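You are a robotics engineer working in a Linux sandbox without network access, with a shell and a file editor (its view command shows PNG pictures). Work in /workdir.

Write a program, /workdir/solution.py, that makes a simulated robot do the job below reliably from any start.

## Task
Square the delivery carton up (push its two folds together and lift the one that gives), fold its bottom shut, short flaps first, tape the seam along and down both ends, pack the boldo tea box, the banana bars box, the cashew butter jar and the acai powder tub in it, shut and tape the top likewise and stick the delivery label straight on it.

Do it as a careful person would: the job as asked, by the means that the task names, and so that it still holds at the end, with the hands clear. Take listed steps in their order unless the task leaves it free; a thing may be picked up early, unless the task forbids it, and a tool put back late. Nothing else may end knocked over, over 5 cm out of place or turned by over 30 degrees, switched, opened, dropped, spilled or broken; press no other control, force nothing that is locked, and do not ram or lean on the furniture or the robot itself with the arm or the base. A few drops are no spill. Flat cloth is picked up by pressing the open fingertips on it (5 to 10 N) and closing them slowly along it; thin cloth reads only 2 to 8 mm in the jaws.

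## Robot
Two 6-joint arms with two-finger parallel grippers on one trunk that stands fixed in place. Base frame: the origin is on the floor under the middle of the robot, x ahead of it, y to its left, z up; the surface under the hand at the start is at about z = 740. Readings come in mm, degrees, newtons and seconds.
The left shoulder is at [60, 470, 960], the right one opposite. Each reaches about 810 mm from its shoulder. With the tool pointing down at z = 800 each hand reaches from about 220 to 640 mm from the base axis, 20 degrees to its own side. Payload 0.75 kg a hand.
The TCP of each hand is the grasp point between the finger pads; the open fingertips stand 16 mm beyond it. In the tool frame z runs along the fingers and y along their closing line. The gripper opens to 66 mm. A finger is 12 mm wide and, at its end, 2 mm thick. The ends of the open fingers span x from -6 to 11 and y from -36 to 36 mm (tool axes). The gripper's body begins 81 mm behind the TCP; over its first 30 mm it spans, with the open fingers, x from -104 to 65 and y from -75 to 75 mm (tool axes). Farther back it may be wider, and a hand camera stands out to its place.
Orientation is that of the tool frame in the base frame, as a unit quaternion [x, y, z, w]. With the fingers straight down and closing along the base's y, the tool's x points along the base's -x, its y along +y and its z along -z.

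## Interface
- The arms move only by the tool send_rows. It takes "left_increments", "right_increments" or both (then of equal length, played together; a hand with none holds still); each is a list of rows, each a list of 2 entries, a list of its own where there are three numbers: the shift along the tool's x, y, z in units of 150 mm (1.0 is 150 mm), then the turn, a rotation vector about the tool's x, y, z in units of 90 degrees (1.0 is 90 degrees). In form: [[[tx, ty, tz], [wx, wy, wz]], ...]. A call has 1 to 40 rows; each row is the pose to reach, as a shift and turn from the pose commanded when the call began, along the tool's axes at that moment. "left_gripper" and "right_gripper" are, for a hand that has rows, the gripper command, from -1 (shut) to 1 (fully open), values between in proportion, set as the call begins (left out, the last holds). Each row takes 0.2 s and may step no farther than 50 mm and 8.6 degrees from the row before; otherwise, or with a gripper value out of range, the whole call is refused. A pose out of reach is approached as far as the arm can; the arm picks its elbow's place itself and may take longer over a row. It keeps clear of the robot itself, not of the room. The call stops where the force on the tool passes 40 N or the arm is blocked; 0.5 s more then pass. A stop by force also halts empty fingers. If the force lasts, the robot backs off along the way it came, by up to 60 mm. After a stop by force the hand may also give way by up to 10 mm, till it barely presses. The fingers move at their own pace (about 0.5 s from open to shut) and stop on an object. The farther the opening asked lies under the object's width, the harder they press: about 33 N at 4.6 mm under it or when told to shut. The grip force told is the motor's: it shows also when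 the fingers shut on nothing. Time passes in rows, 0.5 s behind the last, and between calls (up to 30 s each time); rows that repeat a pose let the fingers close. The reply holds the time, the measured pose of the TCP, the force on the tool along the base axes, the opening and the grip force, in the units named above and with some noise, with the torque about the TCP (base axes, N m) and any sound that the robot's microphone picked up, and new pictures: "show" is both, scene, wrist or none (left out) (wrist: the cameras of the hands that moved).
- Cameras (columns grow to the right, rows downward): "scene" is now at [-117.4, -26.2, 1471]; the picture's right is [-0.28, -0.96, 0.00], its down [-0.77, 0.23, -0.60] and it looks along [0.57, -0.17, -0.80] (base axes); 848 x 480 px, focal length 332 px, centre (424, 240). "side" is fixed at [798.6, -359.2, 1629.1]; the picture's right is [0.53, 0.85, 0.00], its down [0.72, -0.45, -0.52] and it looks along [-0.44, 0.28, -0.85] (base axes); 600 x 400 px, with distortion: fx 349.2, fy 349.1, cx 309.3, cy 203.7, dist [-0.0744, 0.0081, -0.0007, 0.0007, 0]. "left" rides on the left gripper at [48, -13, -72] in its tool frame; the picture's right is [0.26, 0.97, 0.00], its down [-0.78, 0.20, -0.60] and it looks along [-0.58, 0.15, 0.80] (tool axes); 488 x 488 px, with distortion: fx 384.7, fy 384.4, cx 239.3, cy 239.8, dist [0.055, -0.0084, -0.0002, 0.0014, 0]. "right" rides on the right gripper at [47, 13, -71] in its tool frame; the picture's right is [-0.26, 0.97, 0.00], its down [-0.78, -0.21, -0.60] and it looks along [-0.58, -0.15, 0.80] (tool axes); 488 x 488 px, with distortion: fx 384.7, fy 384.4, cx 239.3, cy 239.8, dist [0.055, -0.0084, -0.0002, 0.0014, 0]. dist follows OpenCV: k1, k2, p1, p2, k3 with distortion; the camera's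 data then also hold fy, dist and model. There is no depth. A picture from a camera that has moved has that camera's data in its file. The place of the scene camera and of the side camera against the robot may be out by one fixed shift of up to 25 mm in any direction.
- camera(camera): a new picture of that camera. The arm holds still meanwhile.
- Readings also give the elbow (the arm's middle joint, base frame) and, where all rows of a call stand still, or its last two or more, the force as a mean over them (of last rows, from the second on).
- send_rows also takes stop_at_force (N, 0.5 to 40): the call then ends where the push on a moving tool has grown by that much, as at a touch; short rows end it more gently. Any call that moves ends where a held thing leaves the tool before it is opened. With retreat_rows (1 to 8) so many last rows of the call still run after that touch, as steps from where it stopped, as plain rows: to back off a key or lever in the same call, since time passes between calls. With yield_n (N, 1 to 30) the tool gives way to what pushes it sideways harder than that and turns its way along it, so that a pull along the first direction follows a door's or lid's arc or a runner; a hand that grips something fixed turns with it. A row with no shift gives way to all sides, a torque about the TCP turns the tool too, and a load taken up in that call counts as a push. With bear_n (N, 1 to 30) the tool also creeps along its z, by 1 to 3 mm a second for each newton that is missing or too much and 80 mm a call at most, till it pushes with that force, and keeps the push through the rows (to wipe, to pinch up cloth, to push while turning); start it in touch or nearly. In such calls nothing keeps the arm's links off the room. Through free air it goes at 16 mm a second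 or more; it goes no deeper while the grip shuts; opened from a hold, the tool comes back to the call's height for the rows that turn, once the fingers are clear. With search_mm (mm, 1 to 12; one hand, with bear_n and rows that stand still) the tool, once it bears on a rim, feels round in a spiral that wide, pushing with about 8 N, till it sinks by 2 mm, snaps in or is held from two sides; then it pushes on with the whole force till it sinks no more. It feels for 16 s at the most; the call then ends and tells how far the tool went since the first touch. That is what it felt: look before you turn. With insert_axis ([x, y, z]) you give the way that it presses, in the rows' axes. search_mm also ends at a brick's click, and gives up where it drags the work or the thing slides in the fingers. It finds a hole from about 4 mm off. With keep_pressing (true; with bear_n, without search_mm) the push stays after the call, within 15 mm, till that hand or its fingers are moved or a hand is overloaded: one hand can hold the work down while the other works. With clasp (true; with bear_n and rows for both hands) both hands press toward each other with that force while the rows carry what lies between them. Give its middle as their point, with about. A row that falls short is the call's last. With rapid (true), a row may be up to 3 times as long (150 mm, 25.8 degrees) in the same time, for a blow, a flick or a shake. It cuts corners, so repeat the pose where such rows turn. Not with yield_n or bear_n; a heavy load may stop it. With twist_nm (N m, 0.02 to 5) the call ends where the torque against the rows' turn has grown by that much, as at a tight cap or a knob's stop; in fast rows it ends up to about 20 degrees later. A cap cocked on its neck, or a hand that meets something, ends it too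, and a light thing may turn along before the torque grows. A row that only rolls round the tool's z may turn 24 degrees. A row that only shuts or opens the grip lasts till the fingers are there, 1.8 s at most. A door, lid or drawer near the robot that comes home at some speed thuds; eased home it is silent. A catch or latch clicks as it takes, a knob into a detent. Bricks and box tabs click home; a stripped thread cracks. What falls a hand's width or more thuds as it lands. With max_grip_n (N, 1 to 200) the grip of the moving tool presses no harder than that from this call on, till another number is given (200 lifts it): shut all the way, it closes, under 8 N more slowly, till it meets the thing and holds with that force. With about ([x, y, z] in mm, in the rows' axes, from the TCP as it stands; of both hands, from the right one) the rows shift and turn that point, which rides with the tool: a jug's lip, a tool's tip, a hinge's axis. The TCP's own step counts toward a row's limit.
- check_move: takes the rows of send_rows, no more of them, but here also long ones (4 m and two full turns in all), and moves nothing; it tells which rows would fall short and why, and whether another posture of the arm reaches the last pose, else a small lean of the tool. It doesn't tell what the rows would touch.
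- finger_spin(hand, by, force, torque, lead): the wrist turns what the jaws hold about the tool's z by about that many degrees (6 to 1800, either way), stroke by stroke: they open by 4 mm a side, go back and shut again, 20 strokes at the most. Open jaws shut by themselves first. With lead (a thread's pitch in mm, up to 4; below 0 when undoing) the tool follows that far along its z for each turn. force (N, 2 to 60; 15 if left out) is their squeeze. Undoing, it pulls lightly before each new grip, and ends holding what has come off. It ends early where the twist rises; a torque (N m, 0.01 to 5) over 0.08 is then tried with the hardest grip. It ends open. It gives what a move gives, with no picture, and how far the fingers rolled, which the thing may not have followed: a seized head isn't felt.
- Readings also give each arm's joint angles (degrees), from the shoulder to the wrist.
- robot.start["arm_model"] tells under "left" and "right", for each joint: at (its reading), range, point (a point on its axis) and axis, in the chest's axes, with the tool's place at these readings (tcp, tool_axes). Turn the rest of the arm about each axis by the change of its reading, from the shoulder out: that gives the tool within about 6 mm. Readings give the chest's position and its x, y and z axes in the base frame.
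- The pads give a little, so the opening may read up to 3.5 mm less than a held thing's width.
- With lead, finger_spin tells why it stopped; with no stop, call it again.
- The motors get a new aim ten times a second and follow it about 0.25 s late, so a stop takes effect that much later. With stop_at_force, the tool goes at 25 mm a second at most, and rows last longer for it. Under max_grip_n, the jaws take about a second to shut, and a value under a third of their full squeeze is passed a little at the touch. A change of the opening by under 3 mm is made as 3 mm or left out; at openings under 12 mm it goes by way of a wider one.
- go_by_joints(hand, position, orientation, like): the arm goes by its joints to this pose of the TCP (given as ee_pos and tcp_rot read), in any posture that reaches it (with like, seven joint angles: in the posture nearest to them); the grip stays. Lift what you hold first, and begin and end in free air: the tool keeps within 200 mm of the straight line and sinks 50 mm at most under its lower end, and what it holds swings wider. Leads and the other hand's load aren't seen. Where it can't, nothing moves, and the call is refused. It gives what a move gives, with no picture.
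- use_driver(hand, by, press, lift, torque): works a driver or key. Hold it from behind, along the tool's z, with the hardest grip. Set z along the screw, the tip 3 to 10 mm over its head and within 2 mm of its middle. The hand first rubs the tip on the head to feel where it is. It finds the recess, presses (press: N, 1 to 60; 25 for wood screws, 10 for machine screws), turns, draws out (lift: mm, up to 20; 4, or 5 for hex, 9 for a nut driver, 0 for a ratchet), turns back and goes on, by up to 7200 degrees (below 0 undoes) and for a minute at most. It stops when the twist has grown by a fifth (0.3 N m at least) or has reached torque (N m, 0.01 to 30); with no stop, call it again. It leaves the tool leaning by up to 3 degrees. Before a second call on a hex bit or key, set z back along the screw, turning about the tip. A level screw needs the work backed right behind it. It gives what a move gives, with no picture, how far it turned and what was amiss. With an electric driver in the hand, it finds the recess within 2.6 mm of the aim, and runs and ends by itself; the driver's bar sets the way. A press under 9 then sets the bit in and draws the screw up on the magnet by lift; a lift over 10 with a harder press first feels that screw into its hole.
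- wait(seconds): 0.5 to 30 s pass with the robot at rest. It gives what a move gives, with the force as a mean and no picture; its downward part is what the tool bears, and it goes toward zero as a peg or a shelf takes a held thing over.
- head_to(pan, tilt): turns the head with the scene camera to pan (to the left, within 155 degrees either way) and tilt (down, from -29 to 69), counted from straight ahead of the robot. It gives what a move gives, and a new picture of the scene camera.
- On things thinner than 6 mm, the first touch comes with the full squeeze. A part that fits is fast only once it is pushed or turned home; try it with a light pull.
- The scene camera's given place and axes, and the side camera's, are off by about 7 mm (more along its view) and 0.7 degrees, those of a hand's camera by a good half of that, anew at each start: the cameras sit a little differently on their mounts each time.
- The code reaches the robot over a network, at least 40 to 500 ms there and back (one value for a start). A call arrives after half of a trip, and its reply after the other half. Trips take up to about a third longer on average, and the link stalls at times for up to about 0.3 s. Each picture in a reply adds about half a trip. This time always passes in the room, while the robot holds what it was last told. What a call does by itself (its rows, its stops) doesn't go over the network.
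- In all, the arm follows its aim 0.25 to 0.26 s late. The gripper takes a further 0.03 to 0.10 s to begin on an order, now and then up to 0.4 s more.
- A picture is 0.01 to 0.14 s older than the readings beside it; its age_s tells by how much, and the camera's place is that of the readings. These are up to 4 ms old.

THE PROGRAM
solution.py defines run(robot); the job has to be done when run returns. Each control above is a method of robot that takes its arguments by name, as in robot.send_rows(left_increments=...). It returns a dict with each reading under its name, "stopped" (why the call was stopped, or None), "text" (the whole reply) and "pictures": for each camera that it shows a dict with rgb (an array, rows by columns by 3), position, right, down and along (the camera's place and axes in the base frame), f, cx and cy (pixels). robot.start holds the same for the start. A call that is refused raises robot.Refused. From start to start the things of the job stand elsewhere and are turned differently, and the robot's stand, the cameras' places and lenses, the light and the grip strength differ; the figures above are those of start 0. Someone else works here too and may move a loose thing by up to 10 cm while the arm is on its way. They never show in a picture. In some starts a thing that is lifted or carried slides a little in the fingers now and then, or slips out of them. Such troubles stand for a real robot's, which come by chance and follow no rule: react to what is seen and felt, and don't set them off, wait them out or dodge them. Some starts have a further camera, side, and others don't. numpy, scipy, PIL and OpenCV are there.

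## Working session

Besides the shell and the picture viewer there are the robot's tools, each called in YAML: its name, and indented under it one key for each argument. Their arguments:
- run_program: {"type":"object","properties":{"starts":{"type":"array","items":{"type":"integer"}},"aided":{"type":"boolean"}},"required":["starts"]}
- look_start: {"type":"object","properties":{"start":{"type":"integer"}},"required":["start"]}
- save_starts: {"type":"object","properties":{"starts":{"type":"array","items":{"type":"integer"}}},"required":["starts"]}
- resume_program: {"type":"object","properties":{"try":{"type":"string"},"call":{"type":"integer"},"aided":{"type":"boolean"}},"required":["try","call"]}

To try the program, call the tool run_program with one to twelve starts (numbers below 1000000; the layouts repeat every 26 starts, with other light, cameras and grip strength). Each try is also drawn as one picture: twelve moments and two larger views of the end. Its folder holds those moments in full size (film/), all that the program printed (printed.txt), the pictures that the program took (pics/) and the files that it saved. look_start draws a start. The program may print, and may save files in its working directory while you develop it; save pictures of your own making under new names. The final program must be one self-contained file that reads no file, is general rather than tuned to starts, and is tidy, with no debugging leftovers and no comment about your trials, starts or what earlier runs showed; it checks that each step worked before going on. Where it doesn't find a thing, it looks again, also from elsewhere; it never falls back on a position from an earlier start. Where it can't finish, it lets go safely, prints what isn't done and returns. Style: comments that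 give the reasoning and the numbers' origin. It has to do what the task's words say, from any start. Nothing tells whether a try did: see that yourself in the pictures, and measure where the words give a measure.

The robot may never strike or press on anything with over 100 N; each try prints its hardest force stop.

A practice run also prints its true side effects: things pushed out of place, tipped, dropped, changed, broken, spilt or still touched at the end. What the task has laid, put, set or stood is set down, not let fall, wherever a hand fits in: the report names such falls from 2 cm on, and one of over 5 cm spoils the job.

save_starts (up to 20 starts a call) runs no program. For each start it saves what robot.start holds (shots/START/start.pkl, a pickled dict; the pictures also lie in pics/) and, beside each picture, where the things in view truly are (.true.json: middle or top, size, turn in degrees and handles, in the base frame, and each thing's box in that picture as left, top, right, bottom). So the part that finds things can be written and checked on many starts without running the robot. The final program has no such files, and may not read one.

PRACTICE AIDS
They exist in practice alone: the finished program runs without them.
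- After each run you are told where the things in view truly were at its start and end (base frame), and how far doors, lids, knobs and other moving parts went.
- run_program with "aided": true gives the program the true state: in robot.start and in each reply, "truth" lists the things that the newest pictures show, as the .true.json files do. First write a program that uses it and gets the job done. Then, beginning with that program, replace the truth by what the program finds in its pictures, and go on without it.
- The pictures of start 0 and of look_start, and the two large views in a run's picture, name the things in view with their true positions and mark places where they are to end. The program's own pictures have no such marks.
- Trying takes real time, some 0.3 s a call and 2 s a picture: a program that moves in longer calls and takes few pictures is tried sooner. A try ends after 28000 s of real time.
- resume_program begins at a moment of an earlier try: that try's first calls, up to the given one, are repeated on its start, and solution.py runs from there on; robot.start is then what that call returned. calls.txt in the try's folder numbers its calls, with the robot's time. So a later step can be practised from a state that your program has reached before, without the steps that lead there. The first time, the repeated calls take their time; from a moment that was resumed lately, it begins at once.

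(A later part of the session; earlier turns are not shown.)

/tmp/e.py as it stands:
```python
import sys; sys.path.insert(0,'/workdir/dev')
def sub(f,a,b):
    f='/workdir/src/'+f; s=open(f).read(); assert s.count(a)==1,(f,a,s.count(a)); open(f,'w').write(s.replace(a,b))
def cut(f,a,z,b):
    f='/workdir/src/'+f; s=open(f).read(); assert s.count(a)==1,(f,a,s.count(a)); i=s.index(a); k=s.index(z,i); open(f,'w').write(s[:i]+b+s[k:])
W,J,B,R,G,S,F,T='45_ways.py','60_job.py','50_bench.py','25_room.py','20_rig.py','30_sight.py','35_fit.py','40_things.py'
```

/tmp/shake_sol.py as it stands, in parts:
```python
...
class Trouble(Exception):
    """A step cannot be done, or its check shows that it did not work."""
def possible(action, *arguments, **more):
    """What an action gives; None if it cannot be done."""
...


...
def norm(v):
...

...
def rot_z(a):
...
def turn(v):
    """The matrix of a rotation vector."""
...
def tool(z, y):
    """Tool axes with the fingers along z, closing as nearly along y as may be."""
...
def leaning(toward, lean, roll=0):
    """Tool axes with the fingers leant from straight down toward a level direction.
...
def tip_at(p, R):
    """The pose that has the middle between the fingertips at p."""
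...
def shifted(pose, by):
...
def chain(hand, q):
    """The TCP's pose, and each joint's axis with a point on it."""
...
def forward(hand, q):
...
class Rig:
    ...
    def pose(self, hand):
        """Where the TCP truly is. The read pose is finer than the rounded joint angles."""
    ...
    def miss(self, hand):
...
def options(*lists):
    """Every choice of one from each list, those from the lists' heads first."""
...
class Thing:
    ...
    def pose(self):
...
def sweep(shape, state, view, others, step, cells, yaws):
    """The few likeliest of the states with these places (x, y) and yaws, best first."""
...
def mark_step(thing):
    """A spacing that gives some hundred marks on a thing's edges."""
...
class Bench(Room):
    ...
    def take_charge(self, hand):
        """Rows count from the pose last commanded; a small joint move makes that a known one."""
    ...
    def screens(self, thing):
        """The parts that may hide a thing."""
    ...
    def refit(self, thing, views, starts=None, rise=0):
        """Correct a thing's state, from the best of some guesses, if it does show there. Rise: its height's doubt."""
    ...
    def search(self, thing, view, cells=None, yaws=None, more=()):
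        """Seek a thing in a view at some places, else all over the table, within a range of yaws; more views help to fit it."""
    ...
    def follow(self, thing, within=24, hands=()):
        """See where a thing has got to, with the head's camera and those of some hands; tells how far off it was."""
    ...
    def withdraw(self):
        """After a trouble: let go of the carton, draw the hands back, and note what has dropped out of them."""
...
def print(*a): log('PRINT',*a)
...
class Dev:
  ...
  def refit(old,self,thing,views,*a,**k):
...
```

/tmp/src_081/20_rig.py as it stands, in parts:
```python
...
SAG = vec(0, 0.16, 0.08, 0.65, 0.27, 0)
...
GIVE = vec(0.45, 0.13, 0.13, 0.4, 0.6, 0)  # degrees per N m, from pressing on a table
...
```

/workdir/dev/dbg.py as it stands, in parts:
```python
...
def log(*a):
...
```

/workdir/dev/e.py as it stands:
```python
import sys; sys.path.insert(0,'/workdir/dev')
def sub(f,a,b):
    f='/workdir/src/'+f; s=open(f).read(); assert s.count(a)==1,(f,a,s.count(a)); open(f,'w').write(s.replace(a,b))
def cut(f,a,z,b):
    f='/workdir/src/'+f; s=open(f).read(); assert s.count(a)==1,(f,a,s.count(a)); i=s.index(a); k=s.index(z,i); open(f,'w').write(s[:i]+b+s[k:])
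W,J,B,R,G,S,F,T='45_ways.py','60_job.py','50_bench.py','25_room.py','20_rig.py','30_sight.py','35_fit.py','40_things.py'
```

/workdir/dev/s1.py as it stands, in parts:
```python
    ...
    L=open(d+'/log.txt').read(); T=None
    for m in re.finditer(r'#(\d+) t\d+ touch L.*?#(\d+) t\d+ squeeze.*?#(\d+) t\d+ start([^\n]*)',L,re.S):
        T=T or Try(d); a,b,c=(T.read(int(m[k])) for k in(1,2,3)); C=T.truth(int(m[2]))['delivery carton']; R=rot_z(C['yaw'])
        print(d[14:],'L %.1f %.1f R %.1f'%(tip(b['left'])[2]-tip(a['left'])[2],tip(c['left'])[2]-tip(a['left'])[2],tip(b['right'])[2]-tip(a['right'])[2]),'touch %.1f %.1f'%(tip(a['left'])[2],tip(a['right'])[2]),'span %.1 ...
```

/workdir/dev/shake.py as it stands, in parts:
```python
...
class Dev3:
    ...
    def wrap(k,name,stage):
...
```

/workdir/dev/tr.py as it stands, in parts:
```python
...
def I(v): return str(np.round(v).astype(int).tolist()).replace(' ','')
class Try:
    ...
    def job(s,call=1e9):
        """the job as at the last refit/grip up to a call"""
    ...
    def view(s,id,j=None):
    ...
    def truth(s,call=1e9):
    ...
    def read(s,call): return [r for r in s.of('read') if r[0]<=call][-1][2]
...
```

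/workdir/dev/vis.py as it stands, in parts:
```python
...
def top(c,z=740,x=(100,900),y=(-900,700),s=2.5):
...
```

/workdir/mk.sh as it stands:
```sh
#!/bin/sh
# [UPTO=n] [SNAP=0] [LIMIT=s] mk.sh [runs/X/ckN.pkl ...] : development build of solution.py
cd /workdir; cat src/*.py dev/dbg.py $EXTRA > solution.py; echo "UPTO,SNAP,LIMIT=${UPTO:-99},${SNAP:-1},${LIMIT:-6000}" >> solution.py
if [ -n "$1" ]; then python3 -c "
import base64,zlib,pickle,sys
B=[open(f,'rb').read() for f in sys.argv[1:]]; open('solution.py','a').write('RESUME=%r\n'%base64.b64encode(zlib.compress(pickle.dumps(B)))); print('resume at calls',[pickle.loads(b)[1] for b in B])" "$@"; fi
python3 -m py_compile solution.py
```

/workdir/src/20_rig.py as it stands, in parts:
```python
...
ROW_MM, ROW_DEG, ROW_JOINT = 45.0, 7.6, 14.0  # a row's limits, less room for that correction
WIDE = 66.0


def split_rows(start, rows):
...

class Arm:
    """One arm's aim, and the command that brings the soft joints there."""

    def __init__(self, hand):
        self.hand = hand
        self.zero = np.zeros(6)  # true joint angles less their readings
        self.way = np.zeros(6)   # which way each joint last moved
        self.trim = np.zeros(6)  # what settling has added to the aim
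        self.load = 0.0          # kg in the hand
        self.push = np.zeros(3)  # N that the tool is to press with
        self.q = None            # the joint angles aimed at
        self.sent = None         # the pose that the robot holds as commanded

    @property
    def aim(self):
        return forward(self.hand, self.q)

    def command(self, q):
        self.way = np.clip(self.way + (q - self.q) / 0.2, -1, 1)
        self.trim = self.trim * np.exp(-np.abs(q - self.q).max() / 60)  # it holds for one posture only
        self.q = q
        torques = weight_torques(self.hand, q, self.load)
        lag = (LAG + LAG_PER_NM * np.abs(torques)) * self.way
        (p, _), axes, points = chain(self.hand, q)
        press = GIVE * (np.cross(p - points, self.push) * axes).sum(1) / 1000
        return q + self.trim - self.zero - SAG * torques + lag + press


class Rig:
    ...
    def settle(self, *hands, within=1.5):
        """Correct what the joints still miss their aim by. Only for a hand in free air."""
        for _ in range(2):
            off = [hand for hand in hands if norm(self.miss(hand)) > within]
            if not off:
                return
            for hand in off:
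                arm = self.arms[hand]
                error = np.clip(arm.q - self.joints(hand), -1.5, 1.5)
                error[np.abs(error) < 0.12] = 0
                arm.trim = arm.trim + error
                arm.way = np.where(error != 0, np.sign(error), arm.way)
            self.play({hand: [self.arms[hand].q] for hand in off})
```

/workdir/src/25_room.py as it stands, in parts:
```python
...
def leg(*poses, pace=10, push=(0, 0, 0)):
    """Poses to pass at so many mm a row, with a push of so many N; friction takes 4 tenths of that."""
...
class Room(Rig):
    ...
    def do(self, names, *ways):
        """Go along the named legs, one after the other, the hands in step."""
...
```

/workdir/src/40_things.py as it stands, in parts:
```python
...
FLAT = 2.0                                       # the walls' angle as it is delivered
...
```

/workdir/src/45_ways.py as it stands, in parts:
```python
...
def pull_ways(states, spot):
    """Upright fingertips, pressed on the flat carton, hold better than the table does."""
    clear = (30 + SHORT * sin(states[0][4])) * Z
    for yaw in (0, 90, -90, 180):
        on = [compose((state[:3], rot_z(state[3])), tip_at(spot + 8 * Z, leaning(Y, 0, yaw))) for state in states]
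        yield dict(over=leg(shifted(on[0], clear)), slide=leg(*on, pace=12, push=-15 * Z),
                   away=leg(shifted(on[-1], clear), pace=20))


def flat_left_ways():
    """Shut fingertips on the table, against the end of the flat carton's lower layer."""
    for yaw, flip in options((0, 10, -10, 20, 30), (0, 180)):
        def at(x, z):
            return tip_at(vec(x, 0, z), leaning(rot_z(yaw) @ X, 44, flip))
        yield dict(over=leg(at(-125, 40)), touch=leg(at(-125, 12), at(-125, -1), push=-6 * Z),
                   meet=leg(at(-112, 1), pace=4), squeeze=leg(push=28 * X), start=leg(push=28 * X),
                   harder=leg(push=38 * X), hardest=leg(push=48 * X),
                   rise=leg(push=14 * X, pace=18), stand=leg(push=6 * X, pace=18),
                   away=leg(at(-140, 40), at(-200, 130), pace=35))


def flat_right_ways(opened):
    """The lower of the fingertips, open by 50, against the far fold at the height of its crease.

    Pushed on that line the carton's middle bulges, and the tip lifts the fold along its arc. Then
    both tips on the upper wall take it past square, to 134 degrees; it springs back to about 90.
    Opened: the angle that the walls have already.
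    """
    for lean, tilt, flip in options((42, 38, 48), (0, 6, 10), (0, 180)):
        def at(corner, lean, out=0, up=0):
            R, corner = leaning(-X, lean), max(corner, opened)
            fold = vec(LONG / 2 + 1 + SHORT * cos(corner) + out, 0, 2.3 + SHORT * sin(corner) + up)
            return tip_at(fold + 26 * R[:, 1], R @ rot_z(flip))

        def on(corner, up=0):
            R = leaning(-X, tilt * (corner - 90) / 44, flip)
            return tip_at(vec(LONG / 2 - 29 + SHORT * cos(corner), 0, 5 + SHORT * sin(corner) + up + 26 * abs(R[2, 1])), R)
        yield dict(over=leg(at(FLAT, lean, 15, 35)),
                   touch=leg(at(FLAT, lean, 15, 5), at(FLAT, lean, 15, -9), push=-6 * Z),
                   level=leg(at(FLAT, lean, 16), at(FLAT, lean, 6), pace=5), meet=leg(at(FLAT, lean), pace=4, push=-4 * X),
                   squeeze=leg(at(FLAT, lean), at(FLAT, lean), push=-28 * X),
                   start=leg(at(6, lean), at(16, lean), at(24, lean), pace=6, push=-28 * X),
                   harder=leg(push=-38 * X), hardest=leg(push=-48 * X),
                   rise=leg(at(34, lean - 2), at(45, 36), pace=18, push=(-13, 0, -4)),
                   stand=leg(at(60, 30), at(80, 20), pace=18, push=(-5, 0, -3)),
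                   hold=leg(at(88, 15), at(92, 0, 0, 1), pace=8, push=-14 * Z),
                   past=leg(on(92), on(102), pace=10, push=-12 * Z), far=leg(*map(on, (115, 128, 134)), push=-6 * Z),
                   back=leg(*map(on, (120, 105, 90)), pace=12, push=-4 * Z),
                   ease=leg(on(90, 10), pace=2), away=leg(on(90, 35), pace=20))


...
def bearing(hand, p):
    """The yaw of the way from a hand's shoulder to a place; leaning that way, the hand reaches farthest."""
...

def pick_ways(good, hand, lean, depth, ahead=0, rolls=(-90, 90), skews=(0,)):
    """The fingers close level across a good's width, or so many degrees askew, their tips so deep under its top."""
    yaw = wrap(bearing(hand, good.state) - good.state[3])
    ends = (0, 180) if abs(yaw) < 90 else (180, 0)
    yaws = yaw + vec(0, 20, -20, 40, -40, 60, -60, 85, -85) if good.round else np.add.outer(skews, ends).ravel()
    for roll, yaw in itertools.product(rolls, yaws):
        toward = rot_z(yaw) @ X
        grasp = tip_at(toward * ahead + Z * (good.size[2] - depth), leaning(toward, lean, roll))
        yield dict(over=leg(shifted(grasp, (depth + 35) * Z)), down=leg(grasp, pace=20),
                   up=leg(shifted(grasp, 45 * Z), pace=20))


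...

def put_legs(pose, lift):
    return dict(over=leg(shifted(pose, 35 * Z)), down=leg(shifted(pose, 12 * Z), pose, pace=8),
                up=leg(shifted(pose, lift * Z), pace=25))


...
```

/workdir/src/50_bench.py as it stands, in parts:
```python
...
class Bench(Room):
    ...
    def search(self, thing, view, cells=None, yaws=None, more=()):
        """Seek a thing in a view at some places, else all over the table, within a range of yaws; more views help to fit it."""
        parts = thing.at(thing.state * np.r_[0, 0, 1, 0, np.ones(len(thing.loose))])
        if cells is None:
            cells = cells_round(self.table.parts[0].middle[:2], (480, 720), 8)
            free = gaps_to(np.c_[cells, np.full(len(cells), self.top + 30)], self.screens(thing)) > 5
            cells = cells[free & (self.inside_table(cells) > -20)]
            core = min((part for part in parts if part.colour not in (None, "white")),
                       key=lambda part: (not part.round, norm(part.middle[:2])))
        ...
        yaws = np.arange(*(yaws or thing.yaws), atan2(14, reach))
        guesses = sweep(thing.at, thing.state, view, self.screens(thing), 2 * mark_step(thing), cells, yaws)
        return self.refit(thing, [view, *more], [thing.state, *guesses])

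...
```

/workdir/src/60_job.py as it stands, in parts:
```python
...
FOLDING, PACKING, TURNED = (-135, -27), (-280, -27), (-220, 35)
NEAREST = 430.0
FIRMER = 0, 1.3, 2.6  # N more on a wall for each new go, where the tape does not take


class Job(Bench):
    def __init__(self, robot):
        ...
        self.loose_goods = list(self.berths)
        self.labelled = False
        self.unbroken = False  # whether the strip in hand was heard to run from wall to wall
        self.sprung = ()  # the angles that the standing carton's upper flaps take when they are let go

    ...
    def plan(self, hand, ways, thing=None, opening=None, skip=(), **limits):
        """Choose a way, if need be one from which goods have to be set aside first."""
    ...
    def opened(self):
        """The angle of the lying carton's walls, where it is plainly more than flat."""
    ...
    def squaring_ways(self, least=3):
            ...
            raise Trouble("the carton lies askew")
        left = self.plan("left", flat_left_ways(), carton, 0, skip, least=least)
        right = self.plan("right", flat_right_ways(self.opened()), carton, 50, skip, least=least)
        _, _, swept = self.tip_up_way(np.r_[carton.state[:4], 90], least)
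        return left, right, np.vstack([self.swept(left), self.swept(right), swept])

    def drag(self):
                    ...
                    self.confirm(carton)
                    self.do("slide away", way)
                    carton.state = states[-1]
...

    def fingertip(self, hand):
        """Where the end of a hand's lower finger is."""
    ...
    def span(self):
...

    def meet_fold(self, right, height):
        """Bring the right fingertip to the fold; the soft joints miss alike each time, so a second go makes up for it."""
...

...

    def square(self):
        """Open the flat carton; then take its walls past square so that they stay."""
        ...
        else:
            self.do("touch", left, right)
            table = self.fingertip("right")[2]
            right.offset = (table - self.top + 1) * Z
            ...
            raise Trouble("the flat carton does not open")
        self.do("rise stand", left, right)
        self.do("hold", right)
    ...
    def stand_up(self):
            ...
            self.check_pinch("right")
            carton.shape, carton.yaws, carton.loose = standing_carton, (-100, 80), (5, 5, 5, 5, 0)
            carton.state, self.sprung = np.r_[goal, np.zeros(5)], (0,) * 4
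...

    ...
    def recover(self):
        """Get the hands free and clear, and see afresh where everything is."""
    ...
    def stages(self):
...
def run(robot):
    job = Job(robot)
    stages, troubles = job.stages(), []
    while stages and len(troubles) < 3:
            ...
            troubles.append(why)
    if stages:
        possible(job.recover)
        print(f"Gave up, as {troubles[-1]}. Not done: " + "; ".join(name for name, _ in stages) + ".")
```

```bash
cd /workdir
W=230 ./lg 10 '== 7' 14; grep "see banana" runs/083_start10/log.txt | head -8; cat src/25_room.py; cd dev;  B=420 S=700 N=2 T=feeder python3 pics.py 10:60,401
```

```text
--- /workdir/runs/083_start10
== 7 pack the banana bars box #402 t649 real 1347
  EXC Trouble: the left hand has no room or reach for its next move < choose:625 < choose:2453 < plan:1846 < pack:2280 < go:2507
  WHY left ['over', 'down', 'up'] 8 reachable of 80 [-7. -7. -6. -6. -6. -6.]
    [ over[0] down[-6] up[-3]
    {'label feeder': -6}
  RECOVER
    see leaflet [404] 0.54 [744,-264,734,2] d[0,0,0,0]
    see label feeder [404] 0.57 [683,100,735,2] d[0,0,0,0]
    see banana bars box [404] 0.54 [566,98,735,65] d[0,0,0,0]
    see acai powder tub [404] 0.57 [553,238,736,0] d[1,0,0,0]
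    see cashew butter jar [404] 0.59 [428,347,737,28] d[0,0,0,0]
    see carton [404] 0.54 [462,-279,842,-26,1,1,-2,0,90] d[0,1,0,0,1,1,-2,0,0]
    see tape gun [404] 0.61 [524,-604,765,12] d[3,0,0,0]
    see carton [404] 0.53 [462,-279,842,-26,2,1,-2,0,90] d[0,0,0,0,0,0,0,0,0]
    see banana bars box [52] 0.50 [543,32,740,65] d[543,32,0,65]
    see banana bars box [53] 0.53 [543,31,740,65] d[-1,-1,0,-1]
    see banana bars box [52, 6, 8] 0.47 [547,33,735,64] d[4,2,-2,-1]
    see banana bars box [81, 82] 0.51 [565,97,735,65] d[19,64,0,1]
    see banana bars box [84] 0.54 [566,97,735,65] d[0,1,0,0]
    see banana bars box [404] 0.54 [566,98,735,65] d[0,0,0,0]
    see banana bars box [405] 0.55 [566,98,735,65] d[0,0,0,0]
    see banana bars box [406] 0.54 [566,98,735,65] d[0,0,0,0]
# ------------------------------------------------------------- keeping clear
def hand_spheres():
    """Spheres that fill the hand as the scene camera shows it: x, y, z, radius, and the finger's side."""
    spheres = []
    for side, z in itertools.product((-1, 1), np.arange(14, -78, -9)):
        wide, thick = min(5 + 0.31 * (TIP - z), 27), min(2 + 0.41 * (TIP - z), 27)
        r = min(thick / 2, 7)
        spheres += [(x * (wide - r), side * (thick - r), z, r, side) for x in (-1, 0, 1)]
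    spheres += [(x, y, -88, 13, 0) for x in (-15, 15) for y in np.linspace(-66, 66, 9)]  # the rail
    spheres += [(-15, 0, -122, 34, 0), (-55, 0, -125, 18, 0), (-90, 0, -118, 28, 0)]     # motor and bracket
    spheres += [(52, y, -84, 15, 0) for y in (-12, 12)] + [(0, 0, -160, 35, 0)]          # camera and wrist
    return np.array(spheres)


HAND_SPHERES = hand_spheres()
# The robot's own stand, as pictures and check_move bound it: a slab and the arms' feet.
STAND = [block((0, 0, 806), (360, 1220, 72), tag="stand"), *(drum((*at[:2], 875), 85, 70) for at in SHOULDER.values())]
ROOMY = 20.0  # a gap that covers the errors of sight and of the soft joints in fast moves
HEAVY = 0.3   # kg; of the things carried only the tape gun weighs more


def arm_spheres(hand, q, opening):
    (p, R), _, points = chain(hand, q)
    links = np.vstack([np.linspace(points[3], points[2], 9), np.linspace(points[2], points[1], 6)[1:-1]])
    return np.vstack([np.c_[p + (HAND_SPHERES[:, :3] + HAND_SPHERES[:, 4:] * Y * opening / 2) @ R.T, HAND_SPHERES[:, 3]],
                      np.c_[links, np.full(len(links), 38.0)]])


def gap_of_spheres(a, b):
    return (cdist(a[:, :3], b[:, :3]) - a[:, 3:] - b[:, 3]).min()


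def rows_between(hand, a, b):
    """Joint angles, a row each, along the straight line in joint space from a to b."""
    poses = [forward(hand, a + (b - a) * t) for t in np.linspace(0, 1, 7)]
    rows = max(np.abs(b - a).max() / ROW_JOINT, *(
        6 * max(norm(v[0] - u[0]) / ROW_MM, norm(turn_of(u[1].T @ v[1])) / ROW_DEG) for u, v in zip(poses, poses[1:])))
    return list(np.linspace(a, b, int(rows) + 2)[1:])


def options(*lists):
    """Every choice of one from each list, those from the lists' heads first."""
    picks = sorted(itertools.product(*(range(len(one)) for one in lists)), key=sum)
    return [[one[k] for one, k in zip(lists, pick)] for pick in picks]


Leg = namedtuple("Leg", "poses pace push")
Stand = namedtuple("Stand", "hand start opening", defaults=(None,))  # a posture to travel to


def leg(*poses, pace=10, push=(0, 0, 0)):
    """Poses to pass at so many mm a row, with a push of so many N; friction takes 4 tenths of that."""
    return Leg(poses, pace, vec(*push))


class Way:
    """A hand's legs by name. Given in a thing's frame, they follow it when it is seen elsewhere."""

    def __init__(self, hand, legs, thing=None, opening=None, bend=1):
        self.hand, self.legs, self.thing, self.opening, self.bend = hand, legs, thing, opening, bend
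        self.offset = np.zeros(3)  # what a touch has shown the thing to be off by

    @property
    def frame(self):
        return shifted(self.thing.pose if self.thing else (np.zeros(3), np.eye(3)), self.offset)

    def poses(self, *names):
        frame = self.frame
        return [compose(frame, pose) for name in names or self.legs for pose in self.legs[name].poses]

    @property
    def start(self):
        q = posture(self.hand, self.poses()[0], self.bend)
        if q is None:
            raise Trouble(f"the work has moved out of the {self.hand} hand's reach")
        return q


class Thing:
    """Something on the table. Its state: its place, its yaw, and the angles that its shape takes.

    yaws: the range that its yaw is sought in; loose: by how much each of the angles may be off.
    """

    def __init__(self, name, shape, yaws=(-180, 180), loose=()):
        self.name, self.shape, self.yaws, self.loose, self.state = name, shape, yaws, loose, None

    def at(self, state):
        return placed(self.shape(*state[4:]), (state[:3], rot_z(state[3])))

    @property
    def parts(self):
        return self.at(self.state)

    @property
    def pose(self):
        return self.state[:3].copy(), rot_z(self.state[3])

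    def allows(self, state, planning):
        """What some planning would give with the thing in another state; None if it would fail."""
        before, self.state = self.state, state
        plan, self.state = possible(planning), before
        return plan


class Room(Rig):
    """The robot among the things that it knows of."""

    def __init__(self, robot):
        super().__init__(robot)
        self.top = TABLE  # the table's height as the calibrated cameras and arms have it
        self.things = []
        self.held = {}    # by hand, the thing that it carries and that thing's pose in the tool frame
        self.dice = np.random.default_rng(0)

    def obstacles(self, skip=()):
        """All parts round the arms but the things, and the parts with the tags, that are to be skipped."""
        parts = [block((700, 0, self.top - 50), (1800, 3000, 100), tag="table"), *STAND]
        parts += [part for thing in self.things if thing not in skip for part in thing.parts]
        return [part for part in parts if part.tag not in skip]

    def load(self, hand):
        thing, grip = self.held[hand]
        return placed(thing.shape(), grip)

    def body(self, hand, opening=None):
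        """A function that gives the spheres of an arm and its load in a posture."""
        opening = self.opening(hand) if opening is None else opening
        load = filling(self.load(hand)) if hand in self.held else np.zeros((0, 4))

        def spheres(q):
            p, R = forward(hand, q)
            return np.vstack([arm_spheres(hand, q, opening), np.c_[p + load[:, :3] @ R.T, load[:, 3]]])
        return spheres

    def gauge(self, hand, opening=None, skip=()):
        """A function that tells a posture's gap to the things and the other arm."""
        parts, body = self.obstacles(skip), self.body(hand, opening)
        others = [self.body(other)(self.arms[other].q) for other in HANDS if other not in (hand, *skip)]

        def gap(q):
            spheres = body(q)
            return min([gap_between(spheres, parts)] + [gap_of_spheres(spheres, other) for other in others])
        return gap

    def ease(self, hand, q):
        """By how many degrees a posture is on the safe side for what the hand carries.

        With the elbow straighter than this, friction reads as a force that stops the arm. With the
        tool steeper than this, the pads' friction no longer bears the gun's nose.
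        """
        if self.arms[hand].load < HEAVY:
            return q[2] - 48
        return min(q[2] - 62, (acos(abs(forward(hand, q)[1][2, 2])) - 62) / 4)

    def track(self, way):
        return np.array(self.tracks({way.hand: way.poses()}, 25, {way.hand: way.start})[way.hand])

    def swept(self, way):
        return np.vstack(list(map(self.body(way.hand, way.opening), self.track(way))))

    def judge(self, way, gap):
        """The least gap along a way, and how awkward its postures are."""
        try:
            track = self.track(way)
        except Trouble:
            return -np.inf, 0
        straight = max(0, 30 - np.abs(track[:, 4]).min()) + max(0, 55 - track[:, 2].min())
        twisted = max(0, np.abs(track[:, [3, 5]]).max() - 155)
        far = np.abs(track[0] - self.arms[way.hand].q).max()
        return min(map(gap, track)), 0.3 * (straight + twisted) + 0.02 * far

    def choose(self, hand, ways, thing=None, opening=None, skip=(), least=3.0, enough=12.0):
        """Of several sets of legs that would do, the Way with most room; the earlier, the better liked."""
        best, best_score, gauge, good = None, -np.inf, self.gauge(hand, opening, skip), 0
        for rank, legs in enumerate(ways):
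            if best_score > enough - 0.3 * rank or good >= 8:
                break
            for bend in (1, -1):
                way = Way(hand, legs, thing, opening, bend)
                if all(posture(hand, pose, bend) is not None for pose in way.poses()):
                    gap, awkward = self.judge(way, gauge)
                    score = min(gap, enough) - awkward - 0.3 * rank
                    good += gap >= least
                    if gap >= least and score > best_score:
                        best, best_score = way, score
        if best is None:
            raise Trouble(f"the {hand} hand has no room or reach for its next move")
        return best

    def route(self, hand, goal, opening, slack=0):
        """Rows to a posture: the shortest chain of free joint moves by way of poses above and behind both ends."""
        ends = [self.arms[hand].q, goal]
        gap = self.gauge(hand, max(opening, self.opening(hand)))
        tight = [(forward(hand, q)[0], gap(q)) for q in ends]
        ease = min(-slack, *(self.ease(hand, q) - 0.5 for q in ends))

        def free(q):
            # An end may lie close to things; the gap has to grow from there.
            p = forward(hand, q)[0]
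            return self.ease(hand, q) >= ease and gap(q) >= min(ROOMY, *(g - 2 + 0.12 * norm(p - at) for at, g in tight))

        def passable(a, b):
            steps = 2 + int(np.abs(b - a) @ vec(11, 11, 8, 3, 4, 2) / 25)  # mm a degree, each joint
            return all(map(free, self.dice.permutation(np.linspace(a, b, steps))))

        nodes = list(ends)
        for q, back, up in itertools.product(ends, (0, 50, 130), (0, 50, 130, 250)):
            p, R = forward(hand, q)
            nodes.append(posture(hand, (p - back * R[:, 2] + up * Z, R), q[4]) if back or up else None)
        drawn = ends[0] + np.outer(self.dice.random(600), goal - ends[0])
        drawn += self.dice.normal(vec(0, -15, 0, 0, 0, 0), vec(20, 20, 20, 40, 25, 25), drawn.shape)
        drawn = np.clip(drawn, LOWEST + 10, HIGHEST - 10)
        nodes += itertools.islice((q for q in drawn if self.ease(hand, q) >= ease), 120)
        if ends[0][4] * goal[4] < 0:
            straight = itertools.islice((q for q in drawn[::-1] * (1, 1, 1, 1, 0, 1) if self.ease(hand, q) >= ease), 60)
            nodes += [np.r_[q[:4], bend, q[5]] for q in straight for bend in (-BENT - 2, BENT + 2)]
        nodes = np.array(ends + [q for q in nodes[2:] if q is not None and abs(q[4]) >= BENT and free(q)])
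        scaled = nodes * vec(2, 2, 1.7, 1, 1, 1)
        cost, passed = cdist(scaled, scaled) + 5, set()
        # The wrist goes over to its other side only by a short step of that joint alone.
        rest = np.delete(nodes, 4, 1)
        cost[(np.outer(nodes[:, 4], nodes[:, 4]) < 0) & (cdist(rest, rest) > 0)] = np.inf
        cost[(np.outer(nodes[:, 4], nodes[:, 4]) < -(BENT + 3) ** 2)] = np.inf
        for _ in range(800):
            length, before = dijkstra(cost, indices=1, return_predecessors=True)
            if np.isinf(length[0]):
                break
            path = [0]
            while path[-1] != 1:
                path.append(before[path[-1]])
            for a, b in zip(path, path[1:]):
                if (a, b) not in passed and not passable(nodes[a], nodes[b]):
                    cost[a, b] = cost[b, a] = np.inf
                    break
                passed.add((a, b))
            else:
                rows = [q for a, b in zip(path, path[1:]) for q in rows_between(hand, nodes[a], nodes[b])]
                return [q for q in rows if abs(q[4]) >= BENT]
        if slack < 4:
            return self.route(hand, goal, opening, slack + 1.4)
        raise Trouble(f"the {hand} arm finds no free way")

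    def travel(self, *ways):
        """Take the hands through free air to where their ways begin, together where they keep apart."""
        tracks = {way.hand: self.route(way.hand, way.start, way.opening or 0) for way in ways}
        grip = {way.hand: way.opening for way in ways if way.opening is not None}
        rows = max(3, *map(len, tracks.values()))
        tracks = {hand: track + track[-1:] * (rows - len(track)) for hand, track in tracks.items()}
        over = [hand for hand, track in tracks.items() if track[-1][4] * self.arms[hand].q[4] < 0]
        if len(ways) == 2:
            bodies = [map(self.body(hand, WIDE), track) for hand, track in tracks.items()]
            if over or min(map(gap_of_spheres, *bodies)) < ROOMY:
                for way in ways:
                    self.travel(way)
                return
        for hand in over:
            row = next(k for k, q in enumerate(tracks[hand]) if q[4] * self.arms[hand].q[4] < 0)
            self.play({hand: tracks[hand][:row] or [self.arms[hand].q]}, grip)
            tracks[hand] = tracks[hand][row:]
            self.swing(hand, tracks[hand][0])
        self.play(tracks, grip)

    def do(self, names, *ways):
        """Go along the named legs, one after the other, the hands in step."""
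        for name in names.split():
            poses = {way.hand: way.poses(name) or [self.arms[way.hand].aim] for way in ways}
            count = max(map(len, poses.values()))
            self.move({hand: some + some[-1:] * (count - len(some)) for hand, some in poses.items()},
                      min(way.legs[name].pace for way in ways),
                      push={way.hand: way.frame[1] @ way.legs[name].push for way in ways})

    def park(self, *hands):
        """Raise arms over their own shoulders' line, where they hide nothing and are in no one's way."""
        stands = [Stand(hand, np.r_[0, -25, 95, self.arms[hand].q[3:]]) for hand in hands]
        stands = [stand for stand in stands if np.abs(stand.start - self.arms[stand.hand].q).max() > 5]
        if stands:
            self.travel(*stands)
```

View /workdir/v/a.png

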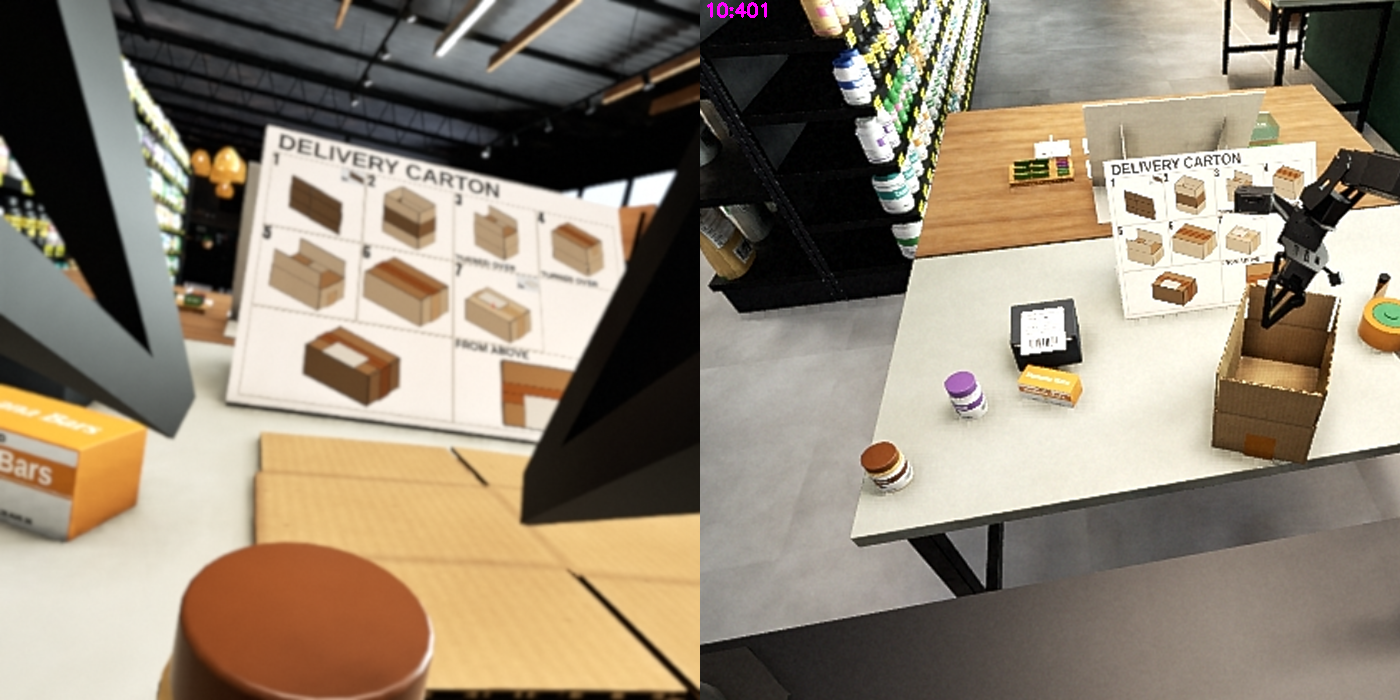

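```bash
cd /workdir/dev && cat stubs.py | head -60; cat pv.py; python3 - <<'E'
from e import *
cut(W,"def pick_ways(","def put_legs",'''def pick_ways(good, hand, lean, depth, ahead=0, rolls=(-90, 90), skews=(0,), cant=0):
    """The fingers close across a good's width, their tips so deep under its top.

    They close level and square to it, or so many degrees askew and canted toward the shoulder.
    """
    away = wrap(bearing(hand, good.state) - good.state[3])
    ends = (0, 180) if abs(away) < 90 else (180, 0)
    yaws = away + vec(0, 20, -20, 40, -40, 60, -60, 85, -85) if good.round else np.add.outer(skews, ends).ravel()
    for roll, yaw in itertools.product(rolls, yaws):
        toward = rot_z(yaw) @ X
        grasp = tip_at(toward * ahead + Z * (good.size[2] - depth),
                       turn(toward * cant * np.sign(sin(away - yaw))) @ leaning(toward, lean, roll))
        yield dict(over=leg(shifted(grasp, (depth + 35) * Z)), down=leg(grasp, pace=20),
                   up=leg(shifted(grasp, 45 * Z), pace=20))


def shift_picks(good, hand):
    """Sets of ways to pick a good up that is only to be moved.

    Askew or canted, a hand reaches a box that lies far out and crosswise; the box turns straight in the jaws.
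    """
    for cant, skews, lean in itertools.product((0, 12, 20), ((0,), (10, -10), (20, -20)), (45, 30, 58, 15)):
        if (cant, *skews) == (0, 0) or not good.round:
            yield pick_ways(good, hand, lean, good.depth, skews=skews, cant=cant)


''')
E
```

```text
class V: id=0
def calibrate(self):
    for h in HANDS: self.arms[h].q=self.joints(h); self.arms[h].sent=self.read_pose(h)
    self.park(*HANDS); return [V]
def search(self,thing,view,cells=None,yaws=None,more=()):
    if not thing.state[:2].any(): thing.state=L[thing.name].copy()
    return True
def find_table(self,v): self.table.state=L['table']
Bench.calibrate=calibrate; Bench.search=search; Bench.find_table=find_table
Bench.look=lambda self,*c:[V]*len(c); Bench.refit=lambda *a,**k:True; Bench.scan=lambda *a,**k:None
Job.check_gun=lambda *a:None; Job.strip_shows=lambda *a:True
def sc(self): self.carton.state[4]=88; return True
Job.see_corner=sc
_roll=Job.roll; Job.roll=lambda *a:_roll(*a) or True
Job.break_open=lambda self,l,r:self.do('squeeze start',l,r) or True
_sd=Bench.set_down
def set_down(self,way): t=self.held[way.hand][0]; s=t.state; _sd(self,way); t is self.gun or log('SHIFT',way.hand,t.name,I(s),I(t.state))
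Bench.set_down=set_down
G['paint']=lambda *a:[1]
import glob,pickle,time,sys,json,os
for f in sorted(glob.glob('/workdir/src/*.py')): exec(compile(open(f).read(),f,'exec'))
np.set_printoptions(precision=1,suppress=True,linewidth=170)
from vis import grid
def tour(d):
    E=pickle.load(open(d+'/err.pkl','rb')); V=[]; T={}
    for n,c,q,t in pickle.load(open(d+'/tour.pkl','rb')):
        c['rgb']=cv2.imdecode(c['rgb'],1); V.append(View(n,c,q).correct(E)); T.update({k['name']:k for k in t})
    return V,T
def crop(v,P,size=300,marks=(),pad=12):
    uv=v.project(np.array(P)); c=(uv.min(0)+uv.max(0))/2; k=size/(np.ptp(uv,axis=0).max()+pad*2); M=np.array([[k,0,size/2-k*c[0]],[0,k,size/2-k*c[1]]])
    a=cv2.warpAffine(np.ascontiguousarray(v.rgb[:,:,::-1]),M,(size,size),flags=cv2.INTER_CUBIC)
    for p in uv: cv2.circle(a,tuple(np.int32((M@[*p,1])*16)),14,(255,0,255),-1,cv2.LINE_AA,4)
    return a
def overlay(v,partsets,k=1,box=None,others=()):
    a=cv2.resize(np.ascontiguousarray(v.rgb[:,:,::-1]),None,fx=k,fy=k,interpolation=cv2.INTER_CUBIC); allp=[]
    for parts,c in zip(partsets,[(255,0,255),(0,200,0),(255,128,0),(0,0,255)]*9):
        P=seen_marks(v,parts,list(others),max(3,max(max(p.half) for p in parts)/25))[2]
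        if len(P): allp.append(v.project(P))
        for p in v.project(P): cv2.circle(a,tuple(np.int32(((p+.5)*k-.5)*16)),10,c,-1,cv2.LINE_AA,4)
    if box:
        P=np.vstack(allp) if allp else np.array([[0,0],v.rgb.shape[1::-1]]); c=(P.min(0)+P.max(0))/2*k; s=box/(np.ptp(P,axis=0).max()*k*1.25+20)
        a=cv2.warpAffine(a,np.array([[s,0,box/2-s*c[0]],[0,s,box/2-s*c[1]]]),(box,box),flags=cv2.INTER_AREA)
    return a
```

```bash
cd /workdir/dev && python3 - <<'E'
from e import *
sub(G,'''        (p, _), axes, points = chain(self.hand, q)
        press = GIVE * (np.cross(p - points, self.push) * axes).sum(1) / 1000
        return q + self.trim - self.zero - SAG * torques + lag + press
''','''        return q + self.trim - self.zero - SAG * torques + lag + giving(self.hand, q, self.push)
''')
sub(G,'''class Arm:''','''def giving(hand, q, push):
    """The degrees by which the joints give way under a push of the tool."""
    (p, _), axes, points = chain(hand, q)
    return GIVE * (np.cross(p - points, push) * axes).sum(1) / 1000


class Arm:''')
E
cat > s2.py <<'E'
from tr import *
import re
out=[]
for d in sorted(glob.glob('/workdir/runs/08[123]*')):
    if not os.path.exists(d+'/log.txt'): continue
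    L=open(d+'/log.txt').read(); T=None
    for m in re.finditer(r'#(\d+) t\d+ squeeze',L,re.S):
        T=T or Try(d); q=T.read(int(m[1]))['left']['q']; C=T.truth(int(m[1]))['delivery carton']; g=giving('left',q,28*rot_z(C['yaw'])@X)
        out.append('%s %s %d: %d %.1f'%(d[14:].replace('_start',':'),I(C['centre'][:2]),C['yaw'],norm(forward('left',q+g)[0]-forward('left',q)[0]),g[0]))
print(' | '.join(out))
E
python3 s2.py
```

```text
081:0 [427,-160] -91: 55 4.7 | 081:14 [493,-123] -87: 59 5.0 | 081:19 [390,-131] -75: 27 2.0 | 081:8 [472,-115] -97: 69 6.0 | 082:11 [495,-88] -85: 56 4.7 | 082:14 [492,-123] -87: 58 5.0 | 082:15 [425,-158] -91: 53 4.7 | 082:19 [389,-131] -74: 26 1.9 | 082:20 [436,-76] -77: 36 3.1 | 082:3 [440,-147] -90: 54 4.8 | 082:8 [477,-119] -99: 72 6.3 | 083:1 [469,-137] -90: 59 5.2 | 083:10 [477,-167] -89: 60 5.1 | 083:12 [451,-161] -94: 62 5.4 | 083:13 [449,-210] -97: 71 5.8 | 083:15 [417,-161] -89: 49 4.4 | 083:19 [389,-132] -75: 27 2.0 | 083:4 [417,-155] -82: 38 3.4 | 083:6 [405,-163] -93: 56 4.8 | 083:7 [449,-167] -91: 59 5.0 | 083:9 [509,-129] -101: 85 7.0 | 083:9 [512,-124] -102: 85 7.0
```

```bash
cd /workdir/dev && python3 - <<'E'
from e import *
sub(W,'''        yield dict(over=leg(shifted(on[0], clear)), slide=leg(*on, pace=12, push=-15 * Z),
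                   away=leg(shifted(on[-1], clear), pace=20))''','''        yield dict(over=leg(shifted(on[0], clear)), press=leg(on[0], pace=4, push=-15 * Z),
                   slide=leg(*on[1:], push=-15 * Z), away=leg(shifted(on[-1], clear), pace=20))''')
sub(J,'self.do("slide away", way)','self.do("press slide away", way)')
cut(W,"def flat_left_ways():","def flat_right_ways",'''def flat_left_ways(force):
    """Shut fingertips just above the table, against the flat carton's near fold at the height of its crease."""
    for yaw, flip in options((0, 10, -10, 20, 30), (0, 180)):
        def at(x, z):
            return tip_at(vec(x, 0, z), leaning(rot_z(yaw) @ X, 44, flip))
        yield dict(over=leg(at(-125, 40)), touch=leg(at(-125, 12), at(-125, -1), push=-6 * Z),
                   level=leg(at(-125, 1), pace=5), meet=leg(at(-112, 1), pace=4),
                   squeeze=leg(push=force * X), start=leg(push=force * X), sink=leg(push=force * X),
                   rise=leg(push=14 * X, pace=18), stand=leg(push=6 * X, pace=18),
                   away=leg(at(-140, 40), at(-200, 130), pace=35))


''')
sub(W,"def flat_right_ways(opened):","def flat_right_ways(force, opened):")
cut(W,"                   squeeze=leg(at(FLAT, lean), at(FLAT, lean), push=-28","                   rise=leg(at(34",'''                   squeeze=leg(at(FLAT, lean), at(FLAT, lean), push=-force * X),
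                   start=leg(at(6, lean), at(16, lean), at(24, lean), pace=6, push=-force * X),
                   sink=leg(at(FLAT, lean), push=-force * X),
''')
cut(J,'''        left = self.plan("left", flat_left_ways()''','''        _, _, swept = self.tip_up_way''','''        force = SQUEEZE + 3 * min(2, len(self.troubles))
        left = self.plan("left", flat_left_ways(force), carton, 0, skip, least=least)
        # Pushing across its own plane the arm is so soft that its command would run too far ahead of it.
        if abs(giving("left", left.start, SQUEEZE * carton.pose[1][:, 0])[0]) > 5.6 - least / 10:
            raise Trouble("the carton lies askew")
        right = self.plan("right", flat_right_ways(force, self.opened()), carton, 50, skip, least=least)
''')
sub(J,"FIRMER = 0,","SQUEEZE = 28.0        # N that push the flat carton's folds together, the joints' friction included\nFIRMER = 0,")
cut(J,"    def meet_fold(","    def square(self):",'''    def meet_fold(self, way, above):
        """Feel for the table, and bring a fingertip to the fold so far above it; gives the table's height.

        A tip 3 mm off the crease loses much of the push's lever. The soft joints miss alike each
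        time, so a second go makes up for the first one's miss.
        """
        self.do("touch", way)
        table = self.fingertip(way.hand)[2]
        way.offset = (table - self.top + 1) * Z
        for _ in range(4):
            self.do("level meet", way)
            low = table + above - self.fingertip(way.hand)[2]
            if abs(low) < 1.3:
                break
            way.offset = way.offset + 0.8 * low * Z
        return table

    def break_open(self, left, right):
        """Push the folds together and begin to lift the right one; at 24 degrees they are 8 mm nearer."""
        self.do("squeeze", left, right)
        before = self.span()
        self.do("start", left, right)
        nearer, pushed = before - self.span(), self.now["right_ft_force"] @ self.carton.pose[1][:, 0]
        if nearer < 3 and pushed > 6:
            self.do("sink meet", left, right)
        if not (3 < nearer < 18 and pushed > 6):
            raise Trouble("the flat carton does not open")

    def see_corner(self):
        """Tells whether the lying carton's walls stand about square."""
        self.follow(self.carton, 40)
        return abs(self.carton.state[4] - 90) < 14

''')
cut(J,'''        else:
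            self.do("touch", left, right)''','''        self.do("rise stand", left, right)''','''        else:
            self.meet_fold(left, 1.6)
            table = self.meet_fold(right, 8.2)
        carton.loose, carton.guesses = (6,), [(corner,) for corner in np.arange(FLAT, 120, 11)]
        if self.opened() < 20:
            self.break_open(left, right)
''')
sub(J,'''            carton.shape, carton.yaws, carton.loose = standing_carton, (-100, 80), (5, 5, 5, 5, 0)''','''            carton.shape, carton.yaws, carton.loose, carton.guesses = standing_carton, (-100, 80), (5, 5, 5, 5, 0), ()''')
sub(R,'''    yaws: the range that its yaw is sought in; loose: by how much each of the angles may be off.
''','''    yaws: the range that its yaw is sought in; loose: by how much each of the angles may be off;
    guesses: quite other sets of angles that it may have taken since it was last seen.
''')
sub(R,"self.loose, self.state = name, shape, yaws, loose, None","self.loose, self.guesses, self.state = name, shape, yaws, loose, (), None")
sub(B,'''        guesses = sweep(thing.at, thing.state, view, self.screens(thing), 2 * mark_step(thing), cells, yaws)
        return self.refit(thing, [view, *more], [thing.state, *guesses])''','''        guesses = [sweep(thing.at, np.r_[thing.state[:4], angles], view, self.screens(thing), 2 * mark_step(thing), cells, yaws)
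                   for angles in (thing.state[4:], *thing.guesses)]
        return self.refit(thing, [view, *more], [thing.state, *guesses[0], *(some[0] for some in guesses[1:] if some)])''')
sub(J,'''        self.labelled = False
''','''        self.troubles = []     # what has gone wrong in the step in hand
        self.labelled = False
''')
cut(J,"    stages, troubles = job.stages(), []","    if stages:",'''    stages = job.stages()
    while stages and len(job.troubles) < GOES:
        try:
            if job.troubles:
                job.recover()
            stages[0][1]()
            stages, job.troubles = stages[1:], []
        except Trouble as why:
            job.troubles.append(why)
''')
sub(J,"{troubles[-1]}","{job.troubles[-1]}")
sub(J,"NEAREST = 430.0\n","NEAREST = 430.0\nGOES = 7              # how often a step is begun before the job is given up\n")
sub(G,'''            if not off:
                return
''','''            if not off:
                return
            if max(norm(self.miss(hand)) for hand in off) > ASTRAY:
                raise Trouble("an arm is not where it was sent")
''')
sub(G,"WIDE = 66.0\n","WIDE = 66.0\nASTRAY = 25.0  # in free air no hand misses its aim by that much, unless the robot has dropped its command\n")
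sub(B,'''                        break
''','''                        break
            if norm(self.miss(hand)) > ASTRAY / 2:
                self.take_charge(hand)
''')
E
cat >> stubs.py <<'E'
Job.see_strip=lambda *a:None
E
cd ..; ./mk.sh; (time ./dry.py $(seq 0 25)) 2>&1 | cut -c1-150; cat dry.py | head -40
```

```text
Still running in the background as job /tmp/bash_jobs.1000/b82d9d0236b7 (pid 17282).
```

```bash
cat /tmp/bash_jobs.1000/b82d9d0236b7/stdout | head -34 | cut -c1-150; cat /tmp/bash_jobs.1000/b82d9d0236b7/stderr
```

```text
0: == 12 stick the label on #337 t802 real 26 shifts 5 | END #366 t860 real 27
1: == 12 stick the label on #378 t874 real 27 shifts 8 | END #407 t933 real 27
2: == 12 stick the label on #349 t835 real 27 shifts 6 | END #378 t896 real 27
3: == 12 stick the label on #372 t864 real 25 shifts 8 | END #401 t923 real 26
4: == 12 stick the label on #389 t893 real 29 shifts 8 | END #418 t953 real 30
5: == 12 stick the label on #348 t813 real 24 shifts 6 | END #377 t873 real 25
6: == 12 stick the label on #369 t868 real 29 shifts 7 | END #398 t928 real 30
7: == 12 stick the label on #376 t875 real 24 shifts 7 | END #419 t972 real 26
8: == 12 stick the label on #356 t822 real 31 shifts 6 | END #385 t882 real 31
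9: == 12 stick the label on #362 t848 real 25 shifts 6 | END #391 t908 real 26
10: == 12 stick the label on #358 t838 real 25 shifts 6 | END #387 t897 real 25
11: == 12 stick the label on #352 t824 real 26 shifts 5 | END #381 t884 real 27
12: == 12 stick the label on #347 t814 real 25 shifts 6 | END #376 t872 real 26
13: == 12 stick the label on #362 t841 real 24 shifts 7 | END #391 t900 real 25
14: == 12 stick the label on #357 t831 real 26 shifts 6 | END #386 t891 real 27
15: == 12 stick the label on #352 t823 real 23 shifts 6 | END #383 t892 real 24
16: == 12 stick the label on #343 t808 real 42 shifts 5 | END #372 t867 real 43
17: == 12 stick the label on #358 t847 real 37 shifts 7 | END #387 t907 real 38
18: == 12 stick the label on #352 t822 real 27 shifts 6 | END #381 t881 real 28
19: == 12 stick the label on #336 t777 real 27 shifts 5 | END #365 t836 real 28
20: == 12 stick the label on #345 t821 real 29 shifts 6 | END #374 t880 real 30
21: == 12 stick the label on #362 t845 real 26 shifts 7 | END #391 t904 real 27
22: == 12 stick the label on #364 t850 real 28 shifts 6 | END #393 t908 real 29
23: == 12 stick the label on #384 t874 real 29 shifts 8 | END #413 t934 real 30
24: == 12 stick the label on #345 t810 real 30 shifts 5 | END #374 t870 real 30
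25: == 12 stick the label on #347 t809 real 24 shifts 6 | END #376 t870 real 25

real	11m32.979s
user	12m24.574s
sys	0m1.130s
#!/usr/bin/env python3
"""dry.py start..: runs solution.py on an ideal fake robot with perception stubbed; logs in /tmp/dry/N/log.txt"""
import os; os.environ['OMP_NUM_THREADS']=os.environ['OPENBLAS_NUM_THREADS']='1'
import sys,pickle,json,glob,shutil,numpy as np
```

```bash
cd /workdir/dev && cat > s3.py <<'E'
from tr import *
for n,cs in ((9,(116,152,156,182,188)),(4,(204,217)),(15,(180,))):
    T=Try('083_start%d'%n)
    for c in cs:
        j=T.job(c); v=T.view(c,j); j.look=lambda *a:[v]; j.carton.guesses=[(c,) for c in np.arange(FLAT,120,11)]; t=time.time()
        r=possible(j.follow,j.carton,40); tr=T.truth(c); print(n,c,r,j.carton.state,tr['delivery carton']['centre'],tr['delivery carton left wall']['now'],'%.1f s'%(time.time()-t))
        if c in(152,204):
            t=time.time(); j.carton.state=j.carton.state+(50,50,0,0,0); j.things.remove(j.carton); print(j.search(j.carton,v),j.carton.state,'%.1f s'%(time.time()-t))
E
python3 s3.py; cat pk2.py | head -40
```

```text
9 116 2.209920637512177 [ 510.  -134.   739.3 -101.5    3.2] [509.0, -128.0, 742.0] 2.0 2.2 s
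9 152 39.01793493430356 [ 526.2 -102.5  739.3  -97.7   24. ] [527.0, -96.0, 742.0] 22.6 2.3 s
True [ 527.5 -102.8  739.3  -98.2   23.8] 13.0 s
9 156 14.984858100994561 [ 526.7 -102.9  739.3  -98.    24. ] [527.0, -96.0, 742.0] 22.6 2.1 s
9 182 9.729899134280243 [ 525.9 -102.8  739.3  -98.7   25.2] [527.0, -96.0, 742.0] 22.6 2.0 s
9 188 16.515737293768446 [ 463.2 -137.6  739.3  -92.3    3.2] [463.0, -133.0, 742.0] 2.1 2.0 s
4 204 5.311342939578947 [ 415.2 -159.8  738.4  -81.5   93. ] [414.0, -159.0, 742.0] 92.7 1.7 s
True [ 415.2 -159.9  738.4  -81.5   92.9] 11.5 s
4 217 4.961257898029228 [ 411.2 -161.6  738.4  -82.    91.4] [410.0, -161.0, 742.0] 91.0 1.6 s
15 180 62.931657899530016 [ 391.9 -200.2  740.   -74.5    2.3] [386.0, -204.0, 742.0] 2.0 2.1 s
from tr import *
import re
ims=[]
for n in sys.argv[1:]:
    T=Try(n if '_' in n else int(n)); L=open(T.d+'/log.txt').read(); L=L[L.index('== 6'):]
    for m in re.finditer(r'away R[^\n]*\n    see carton \[(\d+), (\d+)\]',L):
        ims.append(cv2.resize(T.view(int(m[2])).rgb[::-1,::-1,::-1],(260,260)))
    for c in (int(m[1]),[r[0] for r in T.of('view') if r[1]=='scene'][-1]):
        j=T.job(c); ims.append(crop(T.view(c,j),[j.carton.state[:3]],260,pad=85))
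show(ims,6)
```

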